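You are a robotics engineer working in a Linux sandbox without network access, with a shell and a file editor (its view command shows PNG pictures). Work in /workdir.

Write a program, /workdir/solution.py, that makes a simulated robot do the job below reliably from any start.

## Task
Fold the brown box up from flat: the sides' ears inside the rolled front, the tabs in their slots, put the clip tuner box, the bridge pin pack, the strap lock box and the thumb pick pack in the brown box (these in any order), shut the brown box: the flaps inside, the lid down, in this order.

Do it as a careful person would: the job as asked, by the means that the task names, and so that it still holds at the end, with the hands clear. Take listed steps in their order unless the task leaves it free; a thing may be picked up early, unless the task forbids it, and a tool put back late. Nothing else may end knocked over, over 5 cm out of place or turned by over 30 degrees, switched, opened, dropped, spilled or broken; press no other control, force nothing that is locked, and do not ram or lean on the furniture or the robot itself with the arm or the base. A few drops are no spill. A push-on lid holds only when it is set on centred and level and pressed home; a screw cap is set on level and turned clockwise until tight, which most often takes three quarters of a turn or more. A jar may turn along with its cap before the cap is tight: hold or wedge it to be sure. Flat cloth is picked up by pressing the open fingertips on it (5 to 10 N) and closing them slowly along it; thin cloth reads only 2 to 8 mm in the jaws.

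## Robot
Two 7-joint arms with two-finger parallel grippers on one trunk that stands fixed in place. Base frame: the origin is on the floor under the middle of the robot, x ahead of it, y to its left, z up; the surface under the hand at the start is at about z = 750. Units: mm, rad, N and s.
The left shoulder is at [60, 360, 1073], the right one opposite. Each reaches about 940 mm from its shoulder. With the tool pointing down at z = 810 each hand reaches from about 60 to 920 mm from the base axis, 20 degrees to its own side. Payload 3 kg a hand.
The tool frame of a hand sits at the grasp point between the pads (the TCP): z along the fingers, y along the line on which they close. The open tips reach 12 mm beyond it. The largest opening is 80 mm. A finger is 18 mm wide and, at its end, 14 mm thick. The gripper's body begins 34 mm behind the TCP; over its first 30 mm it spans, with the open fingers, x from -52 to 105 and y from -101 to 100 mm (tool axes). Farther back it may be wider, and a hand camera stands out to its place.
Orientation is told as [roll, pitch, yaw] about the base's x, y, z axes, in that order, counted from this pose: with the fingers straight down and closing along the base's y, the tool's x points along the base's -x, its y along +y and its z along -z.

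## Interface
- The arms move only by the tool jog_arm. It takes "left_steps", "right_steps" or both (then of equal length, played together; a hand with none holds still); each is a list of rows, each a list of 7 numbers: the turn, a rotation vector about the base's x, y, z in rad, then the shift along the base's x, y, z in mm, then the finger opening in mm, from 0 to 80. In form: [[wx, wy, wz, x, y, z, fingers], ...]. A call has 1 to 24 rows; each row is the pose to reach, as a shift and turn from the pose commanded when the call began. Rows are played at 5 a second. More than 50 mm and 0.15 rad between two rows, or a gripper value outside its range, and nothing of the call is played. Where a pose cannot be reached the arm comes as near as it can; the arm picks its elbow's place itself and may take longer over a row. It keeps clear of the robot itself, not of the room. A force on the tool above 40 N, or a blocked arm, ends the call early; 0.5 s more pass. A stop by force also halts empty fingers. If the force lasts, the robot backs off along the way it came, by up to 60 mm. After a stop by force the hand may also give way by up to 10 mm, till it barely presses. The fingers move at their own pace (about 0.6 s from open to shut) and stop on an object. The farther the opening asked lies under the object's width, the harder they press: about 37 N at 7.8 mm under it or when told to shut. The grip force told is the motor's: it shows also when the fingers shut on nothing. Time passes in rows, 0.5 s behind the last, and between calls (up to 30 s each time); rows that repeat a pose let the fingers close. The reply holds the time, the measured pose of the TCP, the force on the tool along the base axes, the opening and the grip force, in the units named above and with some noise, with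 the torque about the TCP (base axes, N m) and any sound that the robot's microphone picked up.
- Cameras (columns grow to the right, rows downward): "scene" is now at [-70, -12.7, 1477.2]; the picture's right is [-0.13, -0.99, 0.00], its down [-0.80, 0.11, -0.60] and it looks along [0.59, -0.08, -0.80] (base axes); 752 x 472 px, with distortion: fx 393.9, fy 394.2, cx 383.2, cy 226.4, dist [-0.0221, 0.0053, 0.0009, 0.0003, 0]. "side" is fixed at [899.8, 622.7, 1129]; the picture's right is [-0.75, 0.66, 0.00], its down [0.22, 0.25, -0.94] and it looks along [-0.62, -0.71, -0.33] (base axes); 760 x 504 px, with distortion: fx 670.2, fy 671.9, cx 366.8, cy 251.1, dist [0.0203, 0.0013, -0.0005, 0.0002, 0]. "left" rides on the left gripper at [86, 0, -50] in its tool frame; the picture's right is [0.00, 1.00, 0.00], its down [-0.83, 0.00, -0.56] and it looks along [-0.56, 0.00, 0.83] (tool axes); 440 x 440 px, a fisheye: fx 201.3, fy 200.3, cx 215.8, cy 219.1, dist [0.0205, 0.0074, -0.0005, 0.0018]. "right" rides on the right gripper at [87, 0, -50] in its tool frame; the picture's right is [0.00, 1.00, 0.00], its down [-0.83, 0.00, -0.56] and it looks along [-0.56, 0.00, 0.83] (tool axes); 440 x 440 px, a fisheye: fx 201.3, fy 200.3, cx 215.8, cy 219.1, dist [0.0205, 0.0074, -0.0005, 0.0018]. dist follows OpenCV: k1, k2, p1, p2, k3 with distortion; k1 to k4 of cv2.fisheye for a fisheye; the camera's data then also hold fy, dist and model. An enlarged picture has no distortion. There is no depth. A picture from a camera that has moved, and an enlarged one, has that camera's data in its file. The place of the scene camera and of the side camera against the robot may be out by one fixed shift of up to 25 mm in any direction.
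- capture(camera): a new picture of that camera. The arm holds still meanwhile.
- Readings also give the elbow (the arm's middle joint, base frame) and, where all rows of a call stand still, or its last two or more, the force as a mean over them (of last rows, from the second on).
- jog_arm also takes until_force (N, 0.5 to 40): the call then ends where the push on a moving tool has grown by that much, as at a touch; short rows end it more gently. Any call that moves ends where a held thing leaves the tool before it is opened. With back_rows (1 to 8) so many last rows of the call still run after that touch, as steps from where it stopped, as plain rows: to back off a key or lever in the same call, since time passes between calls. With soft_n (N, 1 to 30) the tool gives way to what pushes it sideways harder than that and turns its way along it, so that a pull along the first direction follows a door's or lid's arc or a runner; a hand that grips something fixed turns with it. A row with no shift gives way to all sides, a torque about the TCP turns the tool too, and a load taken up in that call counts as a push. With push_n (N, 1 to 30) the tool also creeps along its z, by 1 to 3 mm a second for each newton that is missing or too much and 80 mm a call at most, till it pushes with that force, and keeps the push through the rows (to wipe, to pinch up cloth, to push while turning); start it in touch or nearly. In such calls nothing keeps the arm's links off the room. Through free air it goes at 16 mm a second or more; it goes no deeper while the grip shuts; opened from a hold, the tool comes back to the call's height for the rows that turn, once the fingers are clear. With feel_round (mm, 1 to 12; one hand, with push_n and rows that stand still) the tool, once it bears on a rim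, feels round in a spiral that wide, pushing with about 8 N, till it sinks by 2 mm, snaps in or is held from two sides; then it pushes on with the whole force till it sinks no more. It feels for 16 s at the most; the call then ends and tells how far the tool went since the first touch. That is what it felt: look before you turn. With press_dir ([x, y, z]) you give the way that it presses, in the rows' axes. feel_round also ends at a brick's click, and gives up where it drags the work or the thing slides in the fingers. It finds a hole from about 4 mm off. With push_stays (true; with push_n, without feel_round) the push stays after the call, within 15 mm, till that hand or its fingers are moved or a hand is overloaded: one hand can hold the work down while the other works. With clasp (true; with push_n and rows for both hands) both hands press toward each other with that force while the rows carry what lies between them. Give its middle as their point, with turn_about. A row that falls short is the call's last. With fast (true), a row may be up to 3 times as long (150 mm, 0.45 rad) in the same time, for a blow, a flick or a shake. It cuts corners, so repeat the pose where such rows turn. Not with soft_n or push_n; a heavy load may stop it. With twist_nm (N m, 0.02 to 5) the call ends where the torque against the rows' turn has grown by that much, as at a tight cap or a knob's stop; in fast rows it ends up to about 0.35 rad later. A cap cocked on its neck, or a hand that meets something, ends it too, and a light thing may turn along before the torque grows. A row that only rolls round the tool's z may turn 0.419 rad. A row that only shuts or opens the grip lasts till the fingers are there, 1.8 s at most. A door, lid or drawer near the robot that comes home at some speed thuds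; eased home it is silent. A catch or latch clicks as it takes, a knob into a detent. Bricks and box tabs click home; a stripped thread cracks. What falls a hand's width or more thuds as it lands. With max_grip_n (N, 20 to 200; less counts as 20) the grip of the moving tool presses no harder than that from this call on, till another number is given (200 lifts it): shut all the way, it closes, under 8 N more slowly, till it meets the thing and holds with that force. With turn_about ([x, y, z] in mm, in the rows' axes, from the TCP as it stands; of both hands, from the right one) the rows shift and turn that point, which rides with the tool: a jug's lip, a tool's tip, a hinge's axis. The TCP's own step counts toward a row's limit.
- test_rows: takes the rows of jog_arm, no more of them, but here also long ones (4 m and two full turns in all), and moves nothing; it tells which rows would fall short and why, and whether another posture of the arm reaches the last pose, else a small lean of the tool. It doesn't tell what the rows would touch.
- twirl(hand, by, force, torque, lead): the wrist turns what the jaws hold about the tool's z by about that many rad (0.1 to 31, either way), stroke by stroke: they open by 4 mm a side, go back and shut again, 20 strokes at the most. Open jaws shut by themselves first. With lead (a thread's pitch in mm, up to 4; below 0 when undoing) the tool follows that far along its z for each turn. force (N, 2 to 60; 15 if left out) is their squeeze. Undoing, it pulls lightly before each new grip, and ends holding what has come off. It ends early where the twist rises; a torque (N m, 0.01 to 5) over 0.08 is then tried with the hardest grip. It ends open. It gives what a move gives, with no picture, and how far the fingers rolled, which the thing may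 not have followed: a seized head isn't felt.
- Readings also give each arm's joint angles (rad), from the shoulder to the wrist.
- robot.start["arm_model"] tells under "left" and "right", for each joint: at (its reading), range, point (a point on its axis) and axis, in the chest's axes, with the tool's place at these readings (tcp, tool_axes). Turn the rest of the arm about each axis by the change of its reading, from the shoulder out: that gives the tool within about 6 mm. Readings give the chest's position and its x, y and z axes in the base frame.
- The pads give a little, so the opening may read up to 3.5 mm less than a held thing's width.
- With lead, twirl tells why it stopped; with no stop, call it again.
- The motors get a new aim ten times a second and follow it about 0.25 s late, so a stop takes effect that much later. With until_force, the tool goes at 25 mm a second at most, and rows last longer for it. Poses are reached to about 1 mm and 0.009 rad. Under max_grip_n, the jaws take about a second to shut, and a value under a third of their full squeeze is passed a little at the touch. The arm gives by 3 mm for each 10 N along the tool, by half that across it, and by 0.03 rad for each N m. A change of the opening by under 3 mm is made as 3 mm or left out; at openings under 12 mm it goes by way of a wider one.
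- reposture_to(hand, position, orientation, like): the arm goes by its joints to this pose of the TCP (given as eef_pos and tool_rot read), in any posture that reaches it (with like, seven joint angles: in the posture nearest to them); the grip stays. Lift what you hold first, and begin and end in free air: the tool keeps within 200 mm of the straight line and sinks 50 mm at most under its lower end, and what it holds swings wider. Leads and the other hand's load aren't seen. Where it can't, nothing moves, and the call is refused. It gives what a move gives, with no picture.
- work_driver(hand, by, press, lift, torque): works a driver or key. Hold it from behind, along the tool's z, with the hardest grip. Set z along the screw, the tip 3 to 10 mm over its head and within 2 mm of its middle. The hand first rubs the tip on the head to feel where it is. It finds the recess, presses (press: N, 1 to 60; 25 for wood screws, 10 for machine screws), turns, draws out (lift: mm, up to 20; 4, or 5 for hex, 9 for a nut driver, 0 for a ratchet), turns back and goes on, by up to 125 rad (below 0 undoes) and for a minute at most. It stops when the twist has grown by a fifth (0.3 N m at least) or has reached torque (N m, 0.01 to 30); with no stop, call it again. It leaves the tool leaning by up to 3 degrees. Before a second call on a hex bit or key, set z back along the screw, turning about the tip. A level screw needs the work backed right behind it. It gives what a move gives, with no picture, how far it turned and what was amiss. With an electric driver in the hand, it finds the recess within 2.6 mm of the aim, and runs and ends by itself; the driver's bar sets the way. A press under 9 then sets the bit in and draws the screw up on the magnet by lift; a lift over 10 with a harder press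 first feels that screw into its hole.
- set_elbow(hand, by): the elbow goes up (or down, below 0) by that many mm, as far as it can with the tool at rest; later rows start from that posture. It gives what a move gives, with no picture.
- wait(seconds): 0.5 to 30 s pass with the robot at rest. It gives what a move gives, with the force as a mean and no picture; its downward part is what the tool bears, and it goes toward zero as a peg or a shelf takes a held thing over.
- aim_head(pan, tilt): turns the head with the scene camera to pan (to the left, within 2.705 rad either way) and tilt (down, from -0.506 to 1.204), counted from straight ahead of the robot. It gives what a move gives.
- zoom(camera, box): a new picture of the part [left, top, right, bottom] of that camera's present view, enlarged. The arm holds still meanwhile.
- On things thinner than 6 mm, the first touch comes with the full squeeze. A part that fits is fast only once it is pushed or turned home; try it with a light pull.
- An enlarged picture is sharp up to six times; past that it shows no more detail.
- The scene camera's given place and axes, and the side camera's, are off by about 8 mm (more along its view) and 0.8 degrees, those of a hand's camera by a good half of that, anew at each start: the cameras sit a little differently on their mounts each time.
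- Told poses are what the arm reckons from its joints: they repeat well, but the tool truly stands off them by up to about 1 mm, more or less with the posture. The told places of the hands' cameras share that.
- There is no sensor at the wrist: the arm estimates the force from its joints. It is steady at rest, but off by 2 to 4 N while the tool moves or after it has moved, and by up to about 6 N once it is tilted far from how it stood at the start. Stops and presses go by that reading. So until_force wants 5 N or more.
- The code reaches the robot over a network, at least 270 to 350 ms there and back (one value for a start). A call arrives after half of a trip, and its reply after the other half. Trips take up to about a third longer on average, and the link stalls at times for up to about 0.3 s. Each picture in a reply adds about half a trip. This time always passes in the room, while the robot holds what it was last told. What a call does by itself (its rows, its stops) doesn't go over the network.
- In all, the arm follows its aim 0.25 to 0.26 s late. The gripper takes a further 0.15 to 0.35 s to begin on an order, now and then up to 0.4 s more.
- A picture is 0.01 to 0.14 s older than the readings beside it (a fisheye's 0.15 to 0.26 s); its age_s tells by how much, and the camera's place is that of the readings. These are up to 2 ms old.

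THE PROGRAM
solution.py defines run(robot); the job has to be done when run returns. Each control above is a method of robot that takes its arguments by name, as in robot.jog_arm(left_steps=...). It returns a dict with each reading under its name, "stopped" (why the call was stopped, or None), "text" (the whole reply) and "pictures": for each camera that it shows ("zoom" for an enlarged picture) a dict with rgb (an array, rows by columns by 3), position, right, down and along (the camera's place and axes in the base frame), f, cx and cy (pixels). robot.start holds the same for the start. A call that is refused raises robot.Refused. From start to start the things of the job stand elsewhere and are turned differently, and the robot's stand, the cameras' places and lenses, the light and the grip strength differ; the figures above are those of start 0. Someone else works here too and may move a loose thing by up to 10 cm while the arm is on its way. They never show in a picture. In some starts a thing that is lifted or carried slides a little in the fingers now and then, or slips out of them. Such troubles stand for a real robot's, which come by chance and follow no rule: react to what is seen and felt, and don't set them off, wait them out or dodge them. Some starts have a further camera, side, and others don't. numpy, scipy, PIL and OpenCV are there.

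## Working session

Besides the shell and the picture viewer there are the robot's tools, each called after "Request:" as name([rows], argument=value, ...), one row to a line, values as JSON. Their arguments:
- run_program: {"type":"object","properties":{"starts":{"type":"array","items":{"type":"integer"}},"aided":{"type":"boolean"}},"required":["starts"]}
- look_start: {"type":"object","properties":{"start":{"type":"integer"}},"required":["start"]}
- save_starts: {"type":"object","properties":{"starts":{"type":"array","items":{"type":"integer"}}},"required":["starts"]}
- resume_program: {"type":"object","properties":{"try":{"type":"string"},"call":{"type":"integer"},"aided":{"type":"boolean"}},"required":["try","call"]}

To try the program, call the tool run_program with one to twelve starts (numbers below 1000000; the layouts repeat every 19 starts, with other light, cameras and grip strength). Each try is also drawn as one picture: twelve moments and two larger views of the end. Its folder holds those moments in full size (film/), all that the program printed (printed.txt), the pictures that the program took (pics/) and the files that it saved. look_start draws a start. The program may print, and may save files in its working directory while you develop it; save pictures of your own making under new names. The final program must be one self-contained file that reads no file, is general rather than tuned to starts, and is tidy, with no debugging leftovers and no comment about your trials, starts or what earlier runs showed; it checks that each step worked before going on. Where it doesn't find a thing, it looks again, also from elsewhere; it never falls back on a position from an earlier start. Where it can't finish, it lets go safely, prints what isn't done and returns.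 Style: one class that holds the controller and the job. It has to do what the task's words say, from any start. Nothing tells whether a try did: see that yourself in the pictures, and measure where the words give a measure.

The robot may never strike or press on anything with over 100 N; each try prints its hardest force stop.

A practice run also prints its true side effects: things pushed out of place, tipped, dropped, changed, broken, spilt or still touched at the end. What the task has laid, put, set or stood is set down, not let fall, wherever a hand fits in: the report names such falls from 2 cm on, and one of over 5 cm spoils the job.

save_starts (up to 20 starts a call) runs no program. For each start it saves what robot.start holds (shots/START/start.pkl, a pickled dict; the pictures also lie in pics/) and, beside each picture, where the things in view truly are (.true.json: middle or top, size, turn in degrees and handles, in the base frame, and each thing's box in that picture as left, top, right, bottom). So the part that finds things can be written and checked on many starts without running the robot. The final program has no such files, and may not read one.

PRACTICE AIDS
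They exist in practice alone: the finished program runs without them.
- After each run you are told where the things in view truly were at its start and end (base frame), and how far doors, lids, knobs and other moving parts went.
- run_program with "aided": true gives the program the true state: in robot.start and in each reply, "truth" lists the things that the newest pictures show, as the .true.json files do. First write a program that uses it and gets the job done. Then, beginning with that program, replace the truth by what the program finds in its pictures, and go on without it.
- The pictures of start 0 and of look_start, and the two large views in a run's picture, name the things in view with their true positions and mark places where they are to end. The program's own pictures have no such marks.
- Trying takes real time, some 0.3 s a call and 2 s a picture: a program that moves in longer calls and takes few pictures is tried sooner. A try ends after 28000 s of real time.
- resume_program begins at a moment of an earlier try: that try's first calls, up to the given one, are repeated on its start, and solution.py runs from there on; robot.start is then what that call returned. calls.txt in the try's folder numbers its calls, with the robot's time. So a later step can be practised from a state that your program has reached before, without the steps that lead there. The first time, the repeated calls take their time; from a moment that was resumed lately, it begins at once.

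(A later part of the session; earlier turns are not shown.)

```bash
cd /workdir/fin; cat job.py | sed -n 420,900p
```

```text
    def push_to_edge(self):
        self.clear_way()
        if self.shift():
            self.push_along(self.shift())
        else:
            self.push_sideways()

    def push_sideways(self):
        """Slides and turns the blank with two fingertips far apart on its outline."""
        def finger(hand, gap, z):
            return beside_blank(hand, contacts[hand], gap, z)

        frames, contacts = slide_plan(self.box, self.edge)[0], self.contacts()
        self.swing_elbow(out=contacts[LEFT][0] < 0)
        self.posture = dict(POSTURE)
        z = self.skim({hand: partial(finger, hand, 8) for hand in HANDS})
        self.move({hand: [finger(hand, 8, z[hand])] for hand in HANDS})
        paths = {hand: [in_base(frame, finger(hand, 0, z[hand])) for frame in frames] for hand in HANDS}
        count = 1 + int(max(np.linalg.norm(path[1][0] - path[2][0]) for path in paths.values()) / 10)
        self.play({hand: self.rows(hand, path[:1], 6, 1) + [
            (a[0] + (b[0] - a[0]) * k, b[1], 0) for a, b in zip(path, path[1:]) for k in np.arange(1, count + 1) / count]
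            for hand, path in paths.items()})
        self.box.update(frames[-1])
        self.move({hand: [finger(hand, 6, z[hand] + 3), finger(hand, 6, 40)] for hand in HANDS}, 30)

    def push_along(self, shift):
        """Slides the blank lengthwise with two fingertips on its end."""
        hand, fingers = RIGHT if shift > 0 else LEFT, self.end_contact(shift)
        z = self.skim({hand: partial(fingers, 8)})[hand]
        self.move({hand: [fingers(8, z), fingers(-abs(shift), z), fingers(6 - abs(shift), z + 3)]}, 10)
        self.box.update(frame_at(self.box, 0, shift))

    def push_back(self):
        """Pushes the blank away from the edge by its raised near side, turning it square as far as the ear lets it."""
        self.clear_way()
        side = partial(against, (-SIDE_X, 70, HALF), NEAR, self.box['near side'], SIDE_D, 5, 80, 14)
        shift, _, turn = place_in(self.box, self.work)
        hand = max(HANDS, key=lambda hand: reach_to(hand, self.box, -120, 70))
        self.travel({hand: [waypoint(hand, self.box, side(-12)), shifted(side(-12), z=50)]})
        self.move({hand: [side(-12)]}, 25)
        self.box.update(frame_at(self.box, shift, 0, turn - 1.8))
        self.move({hand: [side(0), shifted(side(0), -26)]}, 12)

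    # ------------------------------------------------------------ folding

    def pin_down(self, hand, pin, others):
        """Pins board to the bench with about 20 N while the other hand moves; pin gives the pose for a height."""
        self.move({hand: [pin(z) for z in (15, 7, 4, -1, -4.4, -4.4)], **others}, 25)
        if self.touching(hand, 3.3) > .8:
            self.move({hand: [pin(-4.4)]})

    def hook_near_side(self):
        """Folds the overhanging near side up from below while the left hand pins the floor."""
        def hook(angle, bite=3.5):
            return against((-SIDE_X, y, HALF), NEAR, angle, SIDE_D, 25, 0, bite=bite, floor=-50)

        y = np.clip(-40 - self.box['y'], -40, 60)
        pin = partial(tips, 10, min(y + 30, 50), FAR, 16, 80)
        self.enter({LEFT: pin(45), RIGHT: shifted(hook(0, -11), z=60)})
        self.pin_down(LEFT, pin, {RIGHT: [shifted(hook(0, -11), z=z) for z in (30, 12, 8)] + [hook(0, -5)]})
        self.move({RIGHT: [hook(0, -2), hook(0, 1)] + [hook(angle) for angle in (4, *arc(13, 88), 88)]}, 28)
        self.move({RIGHT: [hook(angle, 0) for angle in (75, 60, 45)] + [hook(38, -14)]})

    def tilt(self, g, hinge_x, pin_y, opening, lean, top, y):
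        """Starts a crease: pins a far (g = 1) or near panel and tilts the blank up by its other side."""
        def hook(angle, bite=2, give=10):
            c, s = cos_sin(angle)
            hinge = g * (hinge_x - (SIDE_X + hinge_x) * c), y, HALF + (SIDE_X + hinge_x) * s
            return against(hinge, out, side + angle + give, SIDE_D, 25 + .35 * angle, 0, 40, bite, 5, g < 0)

        out, side = (NEAR, self.box['near side']) if g > 0 else (FAR, self.box['far side'])
        pin = partial(tips, g * (hinge_x + 13), pin_y, 180 - out, lean, opening)
        other, hand = self.abreast() if hinge_x == SIDE_X else HANDS
        while y > -30 and reach_to(hand, self.box, -g * 216, y) > 780:
            y, top = y - 5, top + .4
        self.enter({other: pin(70), hand: shifted(hook(0, -24, 0), z=60)})
        self.ease_elbows(1170)
        self.pin_down(other, pin, {hand: [shifted(hook(0, -21, 0), z=13), hook(0, -10, 0)]})
        self.move({hand: [hook(0, 0, 6), hook(0, 3, 22), hook(3, 3, 18)]
                   + [hook(angle) for angle in (*arc(8, top, 8), top)]}, 30, slack=35)
        self.move({hand: [hook(angle, 0, 3) for angle in arc(top - 10, 15, 10)] + [hook(10, -15, 0), shifted(hook(0, -21, 0), z=6)]}, 45)
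        self.move({other: [pin(17)]}, 6)

    def fold(self, g, kind, y, opening, top, from_home=True):
        """Folds the far (g = 1) or near side or wing to an angle while the other hand pins the blank."""
        def hook(angle, bite=3.5):
            lean = np.interp(angle, (16, 30, 70, 125), (7, 8, 14, 20) if g > 0 else (13, 18, 18, 21))
            return against((g * hinge_x, y + stagger, HALF), out, angle, depth, lean, opening,
                           np.interp(angle, (100, 150, 163), (12, 7, 7 if g > 0 else 2)), bite, 1.5 if angle < 90 else -5)

        hand, other = self.abreast()[::g]
        out, name = (FAR, 'far ' + kind) if g > 0 else (NEAR, 'near ' + kind)
        hinge_x, depth, spread, clear = (SIDE_X, SIDE_D, 80, 70) if kind == 'side' else (WING_X, WING_D, 60, 62)
        stagger, hold = (23 if hand == LEFT else -23, 6) if top > 120 else (0, 1)
        pin_x = -12 * g if g > 0 or self.box['far ' + kind] > 65 else 22 if kind == 'side' else 26
        pin = partial(tips, pin_x, y - stagger, 180 - out, 17 + g, spread)
        first, rest, gap = self.box[name], .52 * top - 4, 7.5 if g > 0 else 11
        hover = {hand: shifted(hook(first, -gap), z=clear - 7), other: pin(clear)}
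        if from_home:
            self.enter(hover)
        else:
            self.travel({key: [pose] for key, pose in hover.items()})
        self.pin_down(other, pin, {hand: [shifted(hook(first, -gap), z=10), hook(first, 1.5 - gap)]})
        with suppress(RuntimeError):  # a crease that is folded as far as it goes stops the hand
            self.move({hand: [hook(first, -3), hook(first, 1)] + [hook(angle) for angle in arc(first + 6, top)]
                       + [hook(top)] * hold}, 28)
        self.move({hand: [hook(angle, 0) for angle in arc(top - 14, rest, 17)] + [hook(rest - 4, -12)]})
        free = hook(rest - 4, -14)
        self.move({hand: [shifted(free, z=max(10, clear + 14 - free[0][2]))], other: [pin(clear)]})
        if kind == 'side' and top > 120:
            self.box.update({ear: -28 for ear, panel in PANELS.items() if panel[0] == name})

    def fold_pair(self, kind, y, opening, top):
        """Overfolds both sides or both wings, the near one further, so that they spring back to upright."""
        todo = [g for g, name in ((-1, 'near '), (1, 'far ')) if self.box[name + kind] < top / 2]
        for g in todo:
            self.fold(g, kind, y, opening, top + 5 * (g < 0), g == todo[0])

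    def fold_wings(self):
        """Starts the creases of the wings that are low, further if they have been started before, and overfolds them."""
        near_y = np.interp(reach_to(LEFT, self.box, -77, 225), (300, 330), (205, 225))
        for g, name, pin_y, top, y in ((1, 'far wing', 240, 60, 72), (-1, 'near wing', near_y, 58, 62)):
            angle = self.box.get(name, 0)
            if angle < 25:
                self.crease(partial(self.tilt, g, WING_X, pin_y, 60, 5, top + 5 * (angle > 5), y), {name: 18}, .45, True)
        self.fold_pair('wing', 240, 20, 169)

    def fold_ears(self, f):
        """Overfolds the front (f = -1) or back ears inward while the other hand holds the box."""
        def finger(g, angle, up=0, gap=0):
            c, s = cos_sin(angle)
            x, y = (vec(g * SIDE_X, f * EAR_Y) + 42 * vec(-g * s, f * c)
                    + (HALF + gap + 15.3 * abs(c) + 8.5 * abs(s)) * vec(g * c, f * s))
            return tips(x, y, out, lean, 0, z + up)

        hand, out, lean, z, top = (RIGHT, FRONT, 14, 18, 160) if f < 0 else (LEFT, BACK, 22, 23, 178)
        pin = partial(tips, 0, 120, FAR, 0, 80)
        if f < 0:
            self.travel({RIGHT: [finger(1, -45, 70, 8)], LEFT: [pin(120), pin(62)]})
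            self.pin_down(LEFT, pin, {RIGHT: [finger(1, -45, 20, 8), finger(1, -45, 0, 8)]})
        else:
            self.square_up(0)
            self.travel({LEFT: [finger(1, -45, 45, 8)]})
        for g in (1, -1):
            self.move({hand: [finger(g, -45, 45, 8)] * (g < 0) + [finger(g, -45, 0, 8)]
                       + [finger(g, angle) for angle in [*arc(-45, top, 20)] + [top] * 5 + [*arc(top - 25, 90, 25)]]
                       + [finger(g, 80, 10, 3), finger(g, 80, 45, 3)]}, 32)
        if f > 0:
            self.release(RIGHT, 30)

    def grip(self, hand, pose, opening, others):
        """Takes hold of a wall from above, while the other hand travels."""
        self.travel({hand: [opened(shifted(pose, z=50), opening)], **others})
        self.move({hand: [opened(pose, opening)]}, 25)
        self.move({hand: [pose] * 2})
        if not 1.2 < self.width(hand) < 14:
            raise RuntimeError('the wall is not between the fingers')

    def square_up(self, deeper):
        """Takes the box by its rolled front and slides it to its place, or that much deeper into the bench."""
        self.grip(RIGHT, FRONT_GRIP, 34, {})
        self.box.update(frame_at(self.work, deeper, 0))
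        self.move({RIGHT: [FRONT_GRIP]}, 15)

    def release(self, hand, opening):
        free = opened(self.aim(hand), opening)
        self.move({hand: [free, free, shifted(free, z=50)]})

    def tilt_over_front(self):
        """Starts the front's crease: pins the front and tilts the blank up by a wing."""
        def lifted(angle):
            return hinged(hinged(wing, BACK_Y, min(1, angle / 20)), FRONT_Y, angle)

        wing, pin = (vec(WING_X, 270, 27), facing(BACK, 24), 0), partial(tips, 0, -122, FRONT, 20, 40)
        self.grip(LEFT, wing, 30, {RIGHT: [pin(60)]})
        self.pin_down(RIGHT, pin, {})
        self.move({LEFT: [lifted(angle) for angle in [3, *arc(8, 49, 6)] + [49] * 12 + [*arc(43, 17, 6)]]}, 48)
        self.move({RIGHT: [pin(z) for z in (3, 30, 70)], LEFT: [lifted(angle) for angle in (17, 17, 12, 7, 2, 0)]})
        self.release(LEFT, 30)

    def roll_front(self):
        """Folds the front up over the ears, rolls it inward and presses its tabs into their slots."""
        def outer(angle, bite=4):
            return against((0, FRONT_Y, HALF), FRONT, angle, 105.3, np.interp(angle, (50, 90), (25, 20)), 0, bite=bite)

        def upper(angle, bite=3):
            return against((0, -88.5, 51.3), FRONT, angle, 52, 20, 0, 13, bite)

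        def astride(y, z, lean):
            return at((0, y, z), tool(0, lean, FRONT), (0, -22, 12), 44)

        self.clear_way()
        side, first = (vec(69.5, 45, 37), facing(BACK, 20), 0), self.box['front']
        if self.box.get('top', 0) < 25:
            self.grip(LEFT, side, 44, {RIGHT: [shifted(outer(first, -14), z=30)]})
            self.move({RIGHT: [outer(first, bite) for bite in (-14, -3, 1)] + [outer(angle) for angle in arc(first + 5, 92, 9)]
                       + [upper(110), upper(125)] + [fingertip(FRONT, -65, z, 10) for z in [72, 62, 55] + [50.5] * 6]}, 28)
            self.move({RIGHT: [fingertip(FRONT, -65, 65, 10), upper(130, 0), upper(115, 0), outer(85, 0), outer(70, 0),
                               outer(60, -10), shifted(outer(60, -10), y=-25, z=20)]})
            self.travel({RIGHT: [astride(-195, 95, 20)]})
        else:
            self.grip(LEFT, side, 44, {RIGHT: [astride(-195, 95, 20)]})
        self.move({RIGHT: [astride(*pose) for pose in ((-195, 50, 25), (-150, 55, 25), (-115, 48, 25), (-102, 41, 25),
                                                       (-94, 35, 23), (-93.5, 31, 14), (-93.5, 28, 7))]}, 22)
        free = opened(side, 30)
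        self.move({LEFT: [free, free, shifted(free, z=45), shifted(free, y=90, z=80)]})
        self.latch()

    def latch(self):
        """Squeezes the rolled front flat, then presses on it in a loose hold until the tabs click, and once more."""
        def fingers(z, opening):
            return vec(0, -71.5, z + 12), tool(), opening

        def press(depth, opening):
            with suppress(RuntimeError):
                self.move({RIGHT: [fingers(12, 15)] * 2 + [fingers(z, opening) for z in (12, 12, depth, depth, depth, 7)]}, 3)

        self.move({RIGHT: [fingers(29, 44), fingers(29, 27), fingers(29, 27), fingers(12, 27)]}, 8)
        for _ in range(5):
            self.move({RIGHT: [fingers(12, 0)] * 3})
            if self.width(RIGHT) < 10.5:
                break
            self.move({RIGHT: [fingers(12, min(80, self.width(RIGHT) + 6))] * 2})
        for depth, opening in ((2, 9.3), (1, 8.6), (0, 8), (0, 9.9), (0, 8.3)):
            if self.clicks < 2:
                press(depth, opening)
        press(0, 15)
        self.release(RIGHT, 80)
        self.box.update(frame_at(self.box, 0, 16.8))

    def fold_flap(self):
        """Pitches the box until the left hand can take the flat flap, then overfolds the flap."""
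        def pitched(pose, angle):
            return shifted(hinged(pose, -93, angle, 0), z=.6 * angle)

        ready, shares = pitched(flap_grip(80, 42), 30), np.arange(1, 9) / 8
        self.square_up(np.clip(440 - self.work['x'], 0, 40))
        self.travel({LEFT: [(vec(0, 330, 330), tool(0, 30, BACK), 80), ready]})
        self.move({RIGHT: [pitched(FRONT_GRIP, angle) for angle in arc(7, 30, 7)]}, 15)
        self.move({LEFT: [pitched(flap_grip(80), 30)]}, 25)
        self.move({LEFT: [pitched(flap_grip(), 30)] * 2})
        self.move({RIGHT: [pitched(FRONT_GRIP, 30 - 30 * k) for k in shares],
                   LEFT: [pitched(on_flap(flap_grip(), 70 * k, 8 * k), 30 - 30 * k) for k in shares]}, 48)
        free = opened(FRONT_GRIP, 30)
        self.move({RIGHT: [free, free, shifted(free, z=70), shifted(free, y=-80, z=100)]})
        self.move({LEFT: [on_flap(flap_grip(), angle, 8) for angle in [*arc(70, 120, 7)] + [120] * 10 + [*arc(120, 62, 7)]]
                   + [on_flap(flap_grip(20, back), 62, 8) for back in (0, 0, 60)]})

    # ------------------------------------------------------------ the goods

    def packed(self, name):
        if name not in self.goods:
            return False
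        x, y, _ = to_frame(self.box, good_corners(name, self.goods[name])).T
        return abs(x).max() < 63 and -78 < y.min() and y.max() < 85

    def hand_for(self, good):
        return RIGHT if place_in(self.box, good)[1] < 80 else LEFT

    def obstacles(self, name):
        """Points of the raised panels, of the goods other than one and of what the fingers have come down on."""
        borders = box_borders(self.box)[0]
        return np.vstack([borders[borders[:, 2] > BENCH_Z + 8], *self.bumps,
                          *[good_outline(other, good) for other, good in self.goods.items() if other != name]])

    def awkwardness(self, name, grip):
        """0 for a grip that suits the packing, 1 for one that only serves to shift the thing, more without finger room."""
        return 2 * cramps(self.obstacles(name), grip) + bool(grip['lean'] or grip['across'] != GOODS[name][2])

    def grip_for(self, name, lean=0):
        """The best grip on one of the goods, leaning at least as asked."""
        good = self.goods[name]
        hand = self.hand_for(good)
        lean = max(lean, needed_lean(hand, good), key=abs)
        yaw = outward_yaw(hand, good) if lean else 45 if hand == RIGHT else -45
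        return min(grips_on(name, good, yaw, lean), key=partial(self.awkwardness, name))

    def pick(self, name, grip):
        """Looks at one of the goods from close by and takes it up; gives the hand and the grip as it was taken."""
        hand = self.hand_for(self.goods.pop(name))
        aside = in_base(self.box, roomy(RIGHT, self.box, shifted(home(RIGHT, self.box), y=-90)))
        self.travel({RIGHT: [in_frame(grip, aside)], hand: [over_good(grip, 61, 80)]}, grip)
        if not self.spot(name, [self.view(hand)], grip, 130):
            raise RuntimeError(f'the {name} does not lie where it was seen')
        seen = grips_on(name, self.goods[name], grip['yaw'], grip['lean'])[0]
        if distance(grip, seen) > 25 or seen['across'] != grip['across']:
            raise RuntimeError(f'the {name} has moved')
        self.move({hand: [over_good(seen, z, seen['across'] + 14) for z in (61, 61, 50, 26, 26)]}, frame=seen)
        if not self.lower(hand, seen, 0, seen['across'] + 14, 4):
            self.bumps += [to_base(seen, (0, side * (seen['across'] / 2 + 15), 0)) for side in (1, -1)]
            raise RuntimeError('a finger came down on something')
        del self.goods[name]
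        self.move({hand: [over_good(seen, 0, 0)] * 3}, frame=seen)
        if abs(self.width(hand) - seen['across'] + 1) > 5:
            raise RuntimeError(f'the {name} is not between the fingers')
        self.move({hand: [over_good(seen, CARRY_Z[hand], 0)]}, frame=seen)
        return hand, seen

    def lower(self, hand, grip, z, opening, slack):
        """Goes down over a grip frame until a touch; tells whether the hand came within slack of height z."""
        for _ in range(2):
            self.move({hand: [over_good(grip, z, opening)]}, 5, grip, until_force=8)
            above = self.measured(hand)[0][2] - BENCH_Z - over_good(grip, z, 0)[0][2]
            if above < min(slack, 9):
                break
        return above < slack

    def carry(self, name, grip, target, floor=0):
        """Sets one of the goods down at a frame, or back where it was if something is in the way."""
        hand, origin = self.pick(name, grip)
        for grip, z in (({**origin, **target}, floor), (origin, 0)):
            above = in_frame(self.box, in_base(grip, over_good(grip, CARRY_Z[hand], 0)))
            self.travel({hand: [roomy(hand, self.box, self.aim(hand), 410)] * (hand == LEFT) + [above]})
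            down = self.width(hand) > 20 and self.lower(hand, grip, z - 3, 0, 25 if z else 12)
            if self.width(hand) < 20:
                raise RuntimeError(f'the {name} slipped out')
            if down:
                break
            self.bumps.append(to_base(grip, (0, 0, 0)))
            self.move({hand: [over_good(grip, CARRY_Z[hand], 0)]}, frame=grip)
        else:
            raise RuntimeError(f'the {name} cannot be set down')
        self.release(hand, grip['across'] + 6)
        self.goods[name] = frame_at(grip, 0, 0, 90 * (grip['across'] > grip['along']))
        return hand

    def put_in(self, name):
        """Sets one of the goods into its place in the box, by way of a better spot if it lies awkwardly."""
        if name not in self.goods:
            self.find(name)
        grip = self.grip_for(name)
        if self.awkwardness(name, grip) % 2:
            self.set_aside(name, np.vstack([box_borders({**self.box, **frame})[0] for frame in with_room(self.box)]), 54)
            return
        hand = self.carry(name, grip, frame_at(self.box, *GOODS[name][3]), 2 * HALF)
        self.travel({hand: [(vec(60, 0, 150), tool(), 80)]})
        view = self.view(hand)
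        for inside in [other for other in GOODS if self.packed(other)]:
            del self.goods[inside]
            self.spot(inside, [view], self.box, 80)

    def blocking(self):
        """The goods that lie where the blank or the fingers have to go, those with finger room first."""
        for name in GOODS:
            self.spot(name, self.views)
        way = self.way()
        return sorted((name for name, good in self.goods.items() if meets(way, good, *vec(*GOODS[name][0][:2]) + 10)),
                      key=lambda name: self.awkwardness(name, self.grip_for(name)))

    def clear_way(self):
        self.achieve('clear the way', lambda: not self.blocking(), lambda: self.set_aside(self.blocking()[0], self.way(), 16),
                     attempts=8)

    def set_aside(self, name, way, margin):
        """Carries one of the goods to a bare patch off a way, near by and within easy reach if it can."""
        good, obstacles = self.goods[name], self.obstacles(name)
        hand = self.hand_for(good)
        grips = {lean: self.grip_for(name, lean) for lean in range(-24, 29, 4)}
        spots = [frame_at(self.edge, x, y) for x in range(40, 400, 10) for y in range(-600, 750, 10)]
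        spots = [spot for spot in spots if self.hand_for(spot) == hand and 240 < reach_to(hand, spot) < 835]
        for spot in sorted(spots, key=lambda spot: distance(good, spot) + 15 * max(
                0, NEAREST[hand] + 20 - reach_to(hand, spot), reach_to(hand, spot) - 745) + 200 * (place_in(self.edge, spot)[0] > 275)):
            grip = grips[needed_lean(hand, spot)]
            along, across = grip['along'], grip['across']
            for spot['yaw'] in [outward_yaw(hand, spot)] if grip['lean'] else spot['yaw'] + vec(0, 90 if hand == RIGHT else -90):
                if cramps(obstacles, {**grip, **spot}, along + margin) or meets(way, spot, along + 22, across + 22):
                    continue
                patch = grid(spot, arc(-along / 2 - 9, along / 2 + 9, 4), arc(-across / 2 - 28, across / 2 + 28, 4))
                needed = (np.abs(to_frame(spot, patch)[..., 1]) < across / 2 + 11) | (to_frame(self.edge, patch)[..., 0] > 290)
                hidden = np.all(np.abs(to_frame(grip, patch)[..., :2]) < (along / 2 + 12, across / 2 + 12), -1)
                if np.all(hidden | ~needed) or self.free(patch[needed & ~hidden], 'cloth') > .96:
                    self.carry(name, grip, spot)
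                    return
        raise RuntimeError('there is no free room on the bench')

    def free(self, points, *also):
        """The share of points of the bench at which the better view shows nothing but wood, board or the like."""
        return max(sum(sample(view[ground], project(view, points)) for ground in ('wood', 'card', *also)).clip(0, 1).mean()
                   for view in self.views)

    # ------------------------------------------------------------ the lid

    def lid_angle(self):
        return self.box.get('back', 0) + self.box.get('lid', 0)

    def raise_lid(self):
        """Pushes the back ears in, then swings the lid up by its flap, kept taut so that the back wall rises with it."""
        def held(lid, opening=0, back=0):
            return on_flap(flap_grip(opening, back + 4), 72 - .34 * lid, lid, min(3, lid / 15))

        self.grip(RIGHT, shifted(SIDE_GRIP, y=55), 30, {LEFT: [tips(0, 118, BACK, 10, 30, 70)]})
        self.move({LEFT: [tips(0, y, BACK, 10, 30, z) for y, z in ((118, 25), (91, 25), (91, 25), (108, 70))]}, 15)
        self.travel({LEFT: [held(0, 30, 50)]})
        self.move({LEFT: [held(0, 30)], RIGHT: [shifted(SIDE_GRIP, y=55, z=-2)]}, 20)
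        self.move({LEFT: [held(0)] * 2})
        self.move({LEFT: [held(lid) for lid in [*arc(6, 92, 9)] + [92] * 8 + [*arc(83, 38, 9)]]
                   + [held(38, 24, back) for back in (0, 0, 60)]})
        self.release(RIGHT, 30)

    def close_lid(self):
        """Swings the lid over with the left hand and presses it down while the right tucks the flap in."""
        top = self.swing_creased_lid() if self.lid_angle() > 66 else self.swing_lid()
        self.move({LEFT: [top(148, 30), top(162, 25)]}, 10)
        for z in (60, 63):
            with suppress(RuntimeError):
                self.move({RIGHT: [fingertip(FRONT, y, z + up, 20) for y, up in ((-120, 3), (-90, 1), (-79, 0))]}, 12)
                break
        self.move({LEFT: [top(166, 24), top(171, 24)]}, 5)
        self.move({RIGHT: [fingertip(FRONT, -100, 64, 20), fingertip(FRONT, -140, 110, 20)]}, 25)
        self.push_lid_home(top)

    def swing_lid(self):
        """Swings the lid past upright by its far end and catches it by its back; gives the left hand's poses on it."""
        def behind(angle, bite=2):
            return against(on_lid(angle, 0), BACK, angle, FLAP_Y - LID_Y, 25, 0, np.interp(angle, (60, 110), (18, 35)), bite)

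        first, free = min(self.lid_angle() - 4, 110), opened(SIDE_GRIP, 30)
        self.grip(RIGHT, SIDE_GRIP, 30, {LEFT: [shifted(behind(first, -25), z=70)]})
        self.move({LEFT: [behind(first, -25)] + [behind(angle) for angle in arc(first, 120, 9)]})
        self.travel({LEFT: [opened(on_top(118, 30, 125), 0)]})
        self.move({LEFT: [on_top(118, 30, 125)] * 2})
        self.move({LEFT: [on_top(120, 33, 100), on_top(124, 33, 78), on_top(130, 33)]}, 20)
        self.move({RIGHT: [free, free, shifted(free, y=-22, z=38), shifted(free, y=-60, z=48),
                           fingertip(FRONT, -170, 72, 17)]}, 35)
        self.move({LEFT: [on_top(139, 32)]}, 10)
        return on_top

    def swing_creased_lid(self):
        """Pushes the back wall upright by itself, so that the wings of a lid that has been shut before clear the ears."""
        top = partial(on_top, astride=False)
        self.square_up(np.clip(440 - self.work['x'], 0, 40))
        self.release(RIGHT, 30)
        self.travel({LEFT: [fingertip(BACK, 290, 56, 43)], RIGHT: [fingertip(FRONT, -120, 80, 30)]})
        self.move({LEFT: [fingertip(BACK, 150, 50, 43)], RIGHT: [fingertip(FRONT, y, 30, 30) for y in (-110, -93)]}, 25)
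        self.move({LEFT: [fingertip(BACK, y, z, 43) for y, z in ((110, 50), (95, 54), (86, 61), (70, 73))] + [top(144, 32)]}, 8)
        self.move({RIGHT: [fingertip(FRONT, -130, 35, 30), fingertip(FRONT, -170, 72, 17)]}, 35)
        return top

    def push_lid_home(self, top):
        self.move({LEFT: [top(175, 14), top(180, 6), top(181.5, 4), top(181.5, 4)]}, 4)
        self.move({LEFT: [shifted(top(180, 4), z=z) for z in (5, 80)]}, 25)

    def press_lid(self):
        self.travel({LEFT: [shifted(on_top(170, 14), z=70)]})
        self.push_lid_home(on_top)

    def lid_is_down(self):
        """Looks across the box, where a lid that gapes stands out against the bench."""
        self.travel({LEFT: [(vec(-110, 40, 170), tool(), 80)]})
        self.look(SHUT)
        self.go_home()
        return self.lid_angle() > 175


def run(robot):
    BoxPacker(robot).run()
```

```bash
cd /workdir/fin; python3 show.py 110 187 -t 0 -p 'trouble' | tail -3; ls /workdir/runs 2>/dev/null | tail -3; ls -d /workdir/*110_start187* /workdir/*/*110_start187* 2>/dev/null
```

```text
 240.7 at(95,-74,-0.0) moved(0,0,0.0) err(3.1,0.0,0.0) q0.71 F2,2  r+6.4/-1N
  shot 5 end fr=-0 to=-0 in=0 li=0 fl=-0 fs=0 fw=-0 ffe=0 nw=0 [-3. -0.  2.] 0.0
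END 253.1 56
110_start187
110_start188
110_start189
/workdir/runs/110_start187
```

```bash
cd /workdir/runs/110_start187; ls . film pics | head -80; grep -n "" calls.txt | sed -n 60,110p | cut -c1-260
```

```text
.:
calls.txt
film
film.png
log.txt
looks.pkl
pics
printed.txt
solution.py
state.pkl
v_01trouble.jpg
v_02trouble.jpg
v_03trouble.jpg
v_04trouble.jpg
v_05end.jpg

film:
00_0s.png
01_14s.png
02_43s.png
03_55s.png
04_77s.png
05_95s.png
06_113s.png
07_134s.png
08_163s.png
09_183s.png
10_224s.png
11_254s.png

pics:
000_left.json
000_left.png
000_right.json
000_right.png
000_scene.json
000_scene.png
000_side.json
000_side.png
001_scene.json
001_scene.png
003_left.json
003_left.png
004_right.json
004_right.png
011_left.json
011_left.png
012_right.json
012_right.png
017_right.json
017_right.png
031_left.json
031_left.png
033_right.json
033_right.png
036_right.json
036_right.png
050_left.json
050_left.png
051_right.json
051_right.png
063_left.json
063_left.png
064_right.json
064_right.png
079_left.json
079_left.png
080_right.json
080_right.png
088_zoom.json
088_zoom.png
094_left.json
094_left.png
095_right.json
095_right.png
102_zoom.json
102_zoom.png
108_left.json
108_left.png
109_right.json
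60:60 137.6 s capture
61:61 138.3 s capture
62:62 145.8 s jog_arm
63:63 148.6 s jog_arm
64:64 151.2 s jog_arm
65:65 152.7 s jog_arm
66:66 154.4 s jog_arm
67:67 154.8 s zoom
68:68 156.9 s jog_arm
69:69 158.6 s jog_arm
70:70 160.6 s jog_arm
71:71 163.0 s jog_arm
72:72 163.4 s capture
73:73 164.1 s capture
74:74 171.9 s jog_arm
75:75 174.5 s jog_arm
76:76 177.2 s jog_arm
77:77 178.7 s jog_arm
78:78 180.4 s jog_arm
79:79 180.8 s zoom
80:80 182.7 s jog_arm
81:81 184.3 s jog_arm
82:82 186.3 s jog_arm
83:83 188.2 s jog_arm
84:84 188.6 s capture
85:85 189.2 s capture
86:86 196.8 s jog_arm
87:87 199.5 s jog_arm
88:88 202.2 s jog_arm
89:89 203.7 s jog_arm
90:90 205.4 s jog_arm
91:91 205.7 s zoom
92:92 207.7 s jog_arm
93:93 209.4 s jog_arm
94:94 212.1 s jog_arm
95:95 215.2 s jog_arm
96:96 215.5 s capture
97:97 216.1 s capture
98:98 223.8 s jog_arm
99:99 226.4 s jog_arm
100:100 229.1 s jog_arm
101:101 230.6 s jog_arm
102:102 232.2 s jog_arm
103:103 232.6 s zoom
104:104 234.6 s jog_arm
105:105 236.3 s jog_arm
106:106 238.9 s jog_arm
107:107 240.7 s jog_arm
108:108 241.1 s capture
109:109 241.8 s capture
110:110 247.1 s jog_arm
```

```bash
cd /workdir/fin; cat pose.py
```

```text
# ---------------------------------------------------------------- poses of a hand

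def tool(yaw=0, lean=0, toward=0):
    """Tool axes: fingers down and turned by yaw, the hand's body then leaned toward a bearing."""
    return rz(toward) @ ry(lean) @ rz(yaw - toward) @ DOWN


def facing(out, lean):
    """Tool axes with the camera and the lean toward a bearing, and the fingers spread across it."""
    return tool(out + 180, lean, out)


def yaw_and_lean(hand, axes):
    """Tool axes as a yaw within the wrist's range and a lean as a rotation vector."""
    axis = np.cross(-UP, axes[:, 2])
    lean = axis * np.arctan2(np.linalg.norm(axis), -axes[2, 2]) / (np.linalg.norm(axis) + 1e-12)
    upright, lowest = rot(-lean) @ axes @ DOWN, -115 if hand == RIGHT else -255
    return (np.degrees(np.arctan2(upright[1, 0], upright[0, 0])) - lowest) % 360 + lowest, lean


def at(point, axes, spot, opening):
    """The pose that puts a spot of the tool at a point."""
    return vec(*point) - axes @ spot, axes, opening


def tips(x, y, out, lean, opening, z):
    """The pose with the fingertips over a point and their lowest edge at height z."""
    return at((x, y, z + 7 * abs(cos_sin(lean)[1])), facing(out, lean), (0, 0, 12), opening)


def against(hinge, out, angle, depth, lean, opening, overlap=14, bite=3.5, floor=2.5, flip=False):
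    """The pose with the fingers' sides on the outer face of a panel that rises at an angle.

    The tips reach past the panel's edge by overlap, press in by bite and stay above floor.
    With flip, the camera is on the panel's side of the hand.
    """
    outward, (c, s), (cl, sl) = vec(*cos_sin(out), 0), cos_sin(angle), cos_sin(lean)
    along, normal = c * outward + s * UP, s * outward - c * UP
    finger, across = sl * outward + cl * UP, cl * outward - sl * UP
    if angle < 90 - lean:
        point = hinge + depth * along + HALF * normal - overlap * finger - bite * outward / cl
    else:
        point = hinge + (depth - overlap) * along + (HALF - bite + max(0, -15 * across @ normal)) * normal
    point = point + finger * max(0, floor - (point + 16 * across)[2]) / cl
    return at(point, tool(out if flip else out + 180, lean, out), (8.8 if flip else -8.8, 0, 12), opening)


def shifted(pose, x=0, y=0, z=0):
    return pose[0] + (x, y, z), *pose[1:]


def opened(pose, opening):
    return *pose[:2], opening


def hinged(pose, y, angle, z=HALF):
    """The pose turned about a hinge that runs along x."""
    return (0, y, z) + rx(angle) @ (pose[0] - (0, y, z)), rx(angle) @ pose[1], pose[2]


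def in_base(frame, pose):
    return to_base(frame, pose[0]), rz(frame['yaw']) @ pose[1], pose[2]


def in_frame(frame, pose):
    return to_frame(frame, pose[0]), rz(-frame['yaw']) @ pose[1], pose[2]


def arc(first, last, step=13):
    return np.linspace(first, last, int(np.ceil(abs(last - first) / step)) + 1)


FRONT_GRIP = vec(0, -88.3, 32), tool(), 0
SIDE_GRIP = vec(69.5, -60, 40), facing(FRONT, 30), 0


def roomy(hand, frame, pose, reach=340):
    """The pose, moved away from the robot if the arm would be cramped there."""
    x, y, _ = to_frame(frame, (*SHOULDER[hand], 0)) - pose[0]
    return shifted(pose, max(0, x + np.sqrt(max(0, reach ** 2 - y ** 2))))


def home(hand, frame):
    """The pose from which a hand looks at the box from its own end."""
    if hand == RIGHT:
        return roomy(hand, frame, tips(40, -190, FRONT, 0, 80, 180))
    return roomy(hand, frame, tips(40, 390 - 2 * max(0, reach_to(hand, frame, 40, 390) - 730), BACK, 0, 80, 180))


def waypoint(hand, frame, pose):
    """An upright pose between a hand's home and a pose, clear of the other hand's way."""
    (x, y, z), axes, opening = pose
    if hand == RIGHT:
        x, y = .6 * vec(x, y) + .4 * home(hand, frame)[0][:2]
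    else:
        x, y = x + 25 * np.sign(x), min(y + 170, home(hand, frame)[0][1])
    return roomy(hand, frame, (vec(x, y, max(z, 120) + 20), tool(yaw_and_lean(hand, axes)[0]), opening))


def on_flap(pose, flap, lid, pull=0):
    """A pose on the flat flap, carried along as the flap folds and as the lid rises and is pulled outward."""
    return hinged(shifted(hinged(pose, FLAP_Y, flap), y=pull), BACK_Y, lid)


def flap_grip(opening=0, back=0):
    return vec(0, FLAP_Y + 27 + back, HALF), rx(-90) @ tool(), opening


def on_lid(angle, distance, out=0):
    """A point of the lid, at a distance from its hinge, when it has swung up by an angle."""
    wall, along = vec(0, *cos_sin(min(90, .68 * angle))), vec(0, *cos_sin(angle))
    return (0, BACK_Y, HALF) + (LID_Y - BACK_Y) * wall + distance * along + out * vec(0, along[2], -along[1])


def on_top(angle, lean, distance=71, astride=True):
    """The pose with one fingertip on the back of the lid and the other one behind it, or with both together."""
    point = on_lid(angle, distance, HALF + max(0, 15.3 * cos_sin(180 - angle - lean)[1]))
    return at(point, tool(0, lean, BACK), (0, -40, 12), 80) if astride else at(point, facing(BACK, lean), (8.8, 0, 12), 0)


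def fingertip(out, y, z, lean):
    """The pose with the shut fingers coming from the front or the back, their leading edge at a point."""
    return at((0, y, z), facing(out, lean), (-8.8, 0, 12), 0)


# ---------------------------------------------------------------- room on the bench

def frame_at(frame, x, y, yaw=0):
    x, y, _ = to_base(frame, (x, y, 0))
    return {'x': x, 'y': y, 'yaw': frame['yaw'] + yaw}


def place_in(frame, other):
    """Where one frame lies in another: x, y and yaw."""
    return *to_frame(frame, (other['x'], other['y'], 0))[:2], other['yaw'] - frame['yaw']


def distance(frame, other):
    return np.hypot(frame['x'] - other['x'], frame['y'] - other['y'])


def reach_to(hand, frame, x=0, y=0):
    return np.linalg.norm(to_base(frame, (x, y, 0))[:2] - SHOULDER[hand])


def swept(frames):
    """Points of the flat blank at each of its places."""
    points = np.vstack([*[points[::2, 0] for points in BORDERS.values()], np.linspace((0, -90, 0), (0, 310, 0), 12)])
    return np.concatenate([to_base(frame, points) for frame in frames])


def with_room(frame):
    """Places of the blank that together cover the room which the fingers need round it."""
    return [frame_at(frame, x, y) for x in (-25, 0, 25) for y in (-15, 15)]


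def meets(points, frame, length, width):
    """Whether one of the points lies in a rectangle round a frame."""
    return np.any(np.all(np.abs(to_frame(frame, points)[:, :2]) < (length / 2, width / 2), 1))


def beside_blank(hand, contact, gap, z):
    """The pose with the fingertips a gap off their contact on the outline of the flat blank."""
    x, y = contact
    return tips(x + gap * np.sign(x), y, FRONT if hand == RIGHT else BACK, -12 * (hand == LEFT and x < 0), 0, z)


def behind_blank(shift, x, gap, z):
    """The pose with two fingertips on the end of the flat blank from which it is shifted lengthwise, x off their place."""
    return tips(x, -209.3 - gap, FRONT, 0, 60, z) if shift > 0 else tips(x - 8, 364.8 + gap, BACK, 0, 44, z)


def fingertips(frame, pose, margin=0):
    """Points of the base frame that cover the fingertips of a pose and a margin round them."""
    place, axes, opening = pose
    ys = opening / 2 + arc(-margin, 16 + margin, 3)
    return to_base(frame, place + vec(*product(arc(-9 - margin, 9 + margin, 3), (*ys, *-ys), [12])) @ axes.T)


def hooking_range(edge):
    """How far from the bench's edge the box may lie for a finger to get under its near side, clear of the robot's stand."""
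    return np.clip(307 - edge['x'], 80, 95), 102


def slide_plan(box, edge):
    """The blank's places as it is pushed sideways to the edge, and the pairs of contacts that can do it.

    Friction acts as if at y = 55 with a radius of gyration of 180.
    """
    def side(force):
        return 1 if force > -1100 else -1

    x, y, yaw = place_in(edge, frame_at(box, 0, 55))
    push, twist = (x + 1 - np.mean(hooking_range(edge))) / cos_sin(yaw / 2)[0], np.radians(yaw) * 180 ** 2
    dx, dy = push * vec(*cos_sin(yaw / 2))
    frames = [frame_at(frame_at(edge, x - k * dx, y - k * dy, (1 - k) * yaw), 0, -55) for k in np.linspace(0, 1, 6)]
    return frames, [{LEFT: (left[0] * side((55 - right[1]) * push - twist), left[1]),
                     RIGHT: (right[0] * side((left[1] - 55) * push + twist), right[1])}
                    for left in CONTACTS[LEFT] for right in CONTACTS[RIGHT] if left[1] - right[1] > 145]


def work_place(box, edge):
    """The place near the blank's own at which both hands reach all of its panels."""
    def strain(frame):
        return sum(max(0, excess) ** 2 for excess in (
            reach_to(LEFT, frame, 40, 390) - 740, reach_to(RIGHT, frame, 0, 240) - 770, -110 - frame['y'],
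            325 - reach_to(LEFT, frame, -77, 225), 297 - reach_to(RIGHT, frame, -115, -125),
            345 - reach_to(RIGHT, frame, 0, -195)))

    y = place_in(edge, slide_plan(box, edge)[0][-1])[1]
    x = np.clip(405 + min(to_frame(edge, (*SHOULDER[hand], 0))[0] for hand in HANDS), 100, 160)
    return frame_at(edge, x, y + min(range(-200, 201, 10), key=lambda k: strain(frame_at(edge, x, y + k)) + 2 * abs(k)))


def needed_lean(hand, place):
    """How far a hand has to lean away from its shoulder to reach a place on the bench."""
    return 4 * round(np.interp(reach_to(hand, place), (NEAREST[hand] - 85, NEAREST[hand], 755, 857), (28, 0, 0, -24)) / 4)


def outward_yaw(hand, place):
    return np.degrees(np.arctan2(place['y'] - SHOULDER[hand][1], place['x'] - SHOULDER[hand][0]))


def grips_on(name, good, yaw, lean):
    """The two frames on one of the goods, the one nearer to a yaw first, in which the fingers close along y."""
    length, width, _ = GOODS[name][0]
    quarters = sorted(range(-6, 7), key=lambda k: abs(good['yaw'] + 90 * k - yaw))[:2]
    return [{**good, 'yaw': good['yaw'] + 90 * k, 'lean': lean, 'across': (width, length)[k % 2],
             'along': (length, width)[k % 2]} for k in quarters]


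def over_good(grip, z, opening):
    """In a grip frame, the pose that holds one of the goods at height z."""
    return vec(0, 0, 19 + z), tool(0, grip['lean'], FAR), opening


def cramps(points, grip, length=24):
    """Whether one of the points lies where the fingers or the gripper's body go in a grip frame."""
    place, axes, _ = over_good(grip, 0, 0)
    x, y, z = ((to_frame(grip, points) - place) @ axes).T
    return meets(points, grip, length, grip['across'] + 52) or np.any((abs(x) < 45) & (abs(y) < 110) & (z < -37))


def good_outline(name, good):
    return to_base(good, border(good_corners(name, {'x': 0, 'y': 0, 'yaw': 0})[:, :2], 6)[:, 0])
```

```bash
cd /workdir/runs/110_start187; python3 -c "
from PIL import Image
ims=[Image.open(p).convert('RGB') for p in ['film/07_134s.png','film/08_163s.png','pics/088_zoom.png','pics/080_right.png']]
print([i.size for i in ims])
W=Image.new('RGB',(1500,1100))
W.paste(ims[0].resize((750,int(750*ims[0].size[1]/ims[0].size[0]))),(0,0));W.paste(ims[1].resize((750,int(750*ims[1].size[1]/ims[1].size[0]))),(750,0))
W.paste(ims[2].resize((750,int(750*ims[2].size[1]/ims[2].size[0]))),(0,520));W.paste(ims[3].resize((580,580)),(750,520))
W.save('/tmp/v.png')"; cat printed.txt | cut -c1-600
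```

```text
[(640, 400), (640, 400), (760, 505), (440, 440)]
Trouble while trying to bring the blank to the bench's edge: stopped in row 4 (right hand): the force on the tool passed its limit at 56 N (the readings are from after the stop); the commanded pose is now the measured one
Trouble while trying to bring the blank to the bench's edge: stopped in row 4 (right hand): the force on the tool passed its limit at 66 N (the readings are from after the stop); the commanded pose is now the measured one
Trouble while trying to bring the blank to the bench's edge: stopped in row 4 (right hand): the force on the tool passed its limit at 45 N (the readings are from after the stop); the commanded pose is now the measured one
Trouble while trying to bring the blank to the bench's edge: stopped in row 4 (right hand): the force on the tool passed its limit at 53 N (the readings are from after the stop); the commanded pose is now the measured one
Not done: folding the box up, packing the goods, shutting the box (could not bring the blank to the bench's edge).
```

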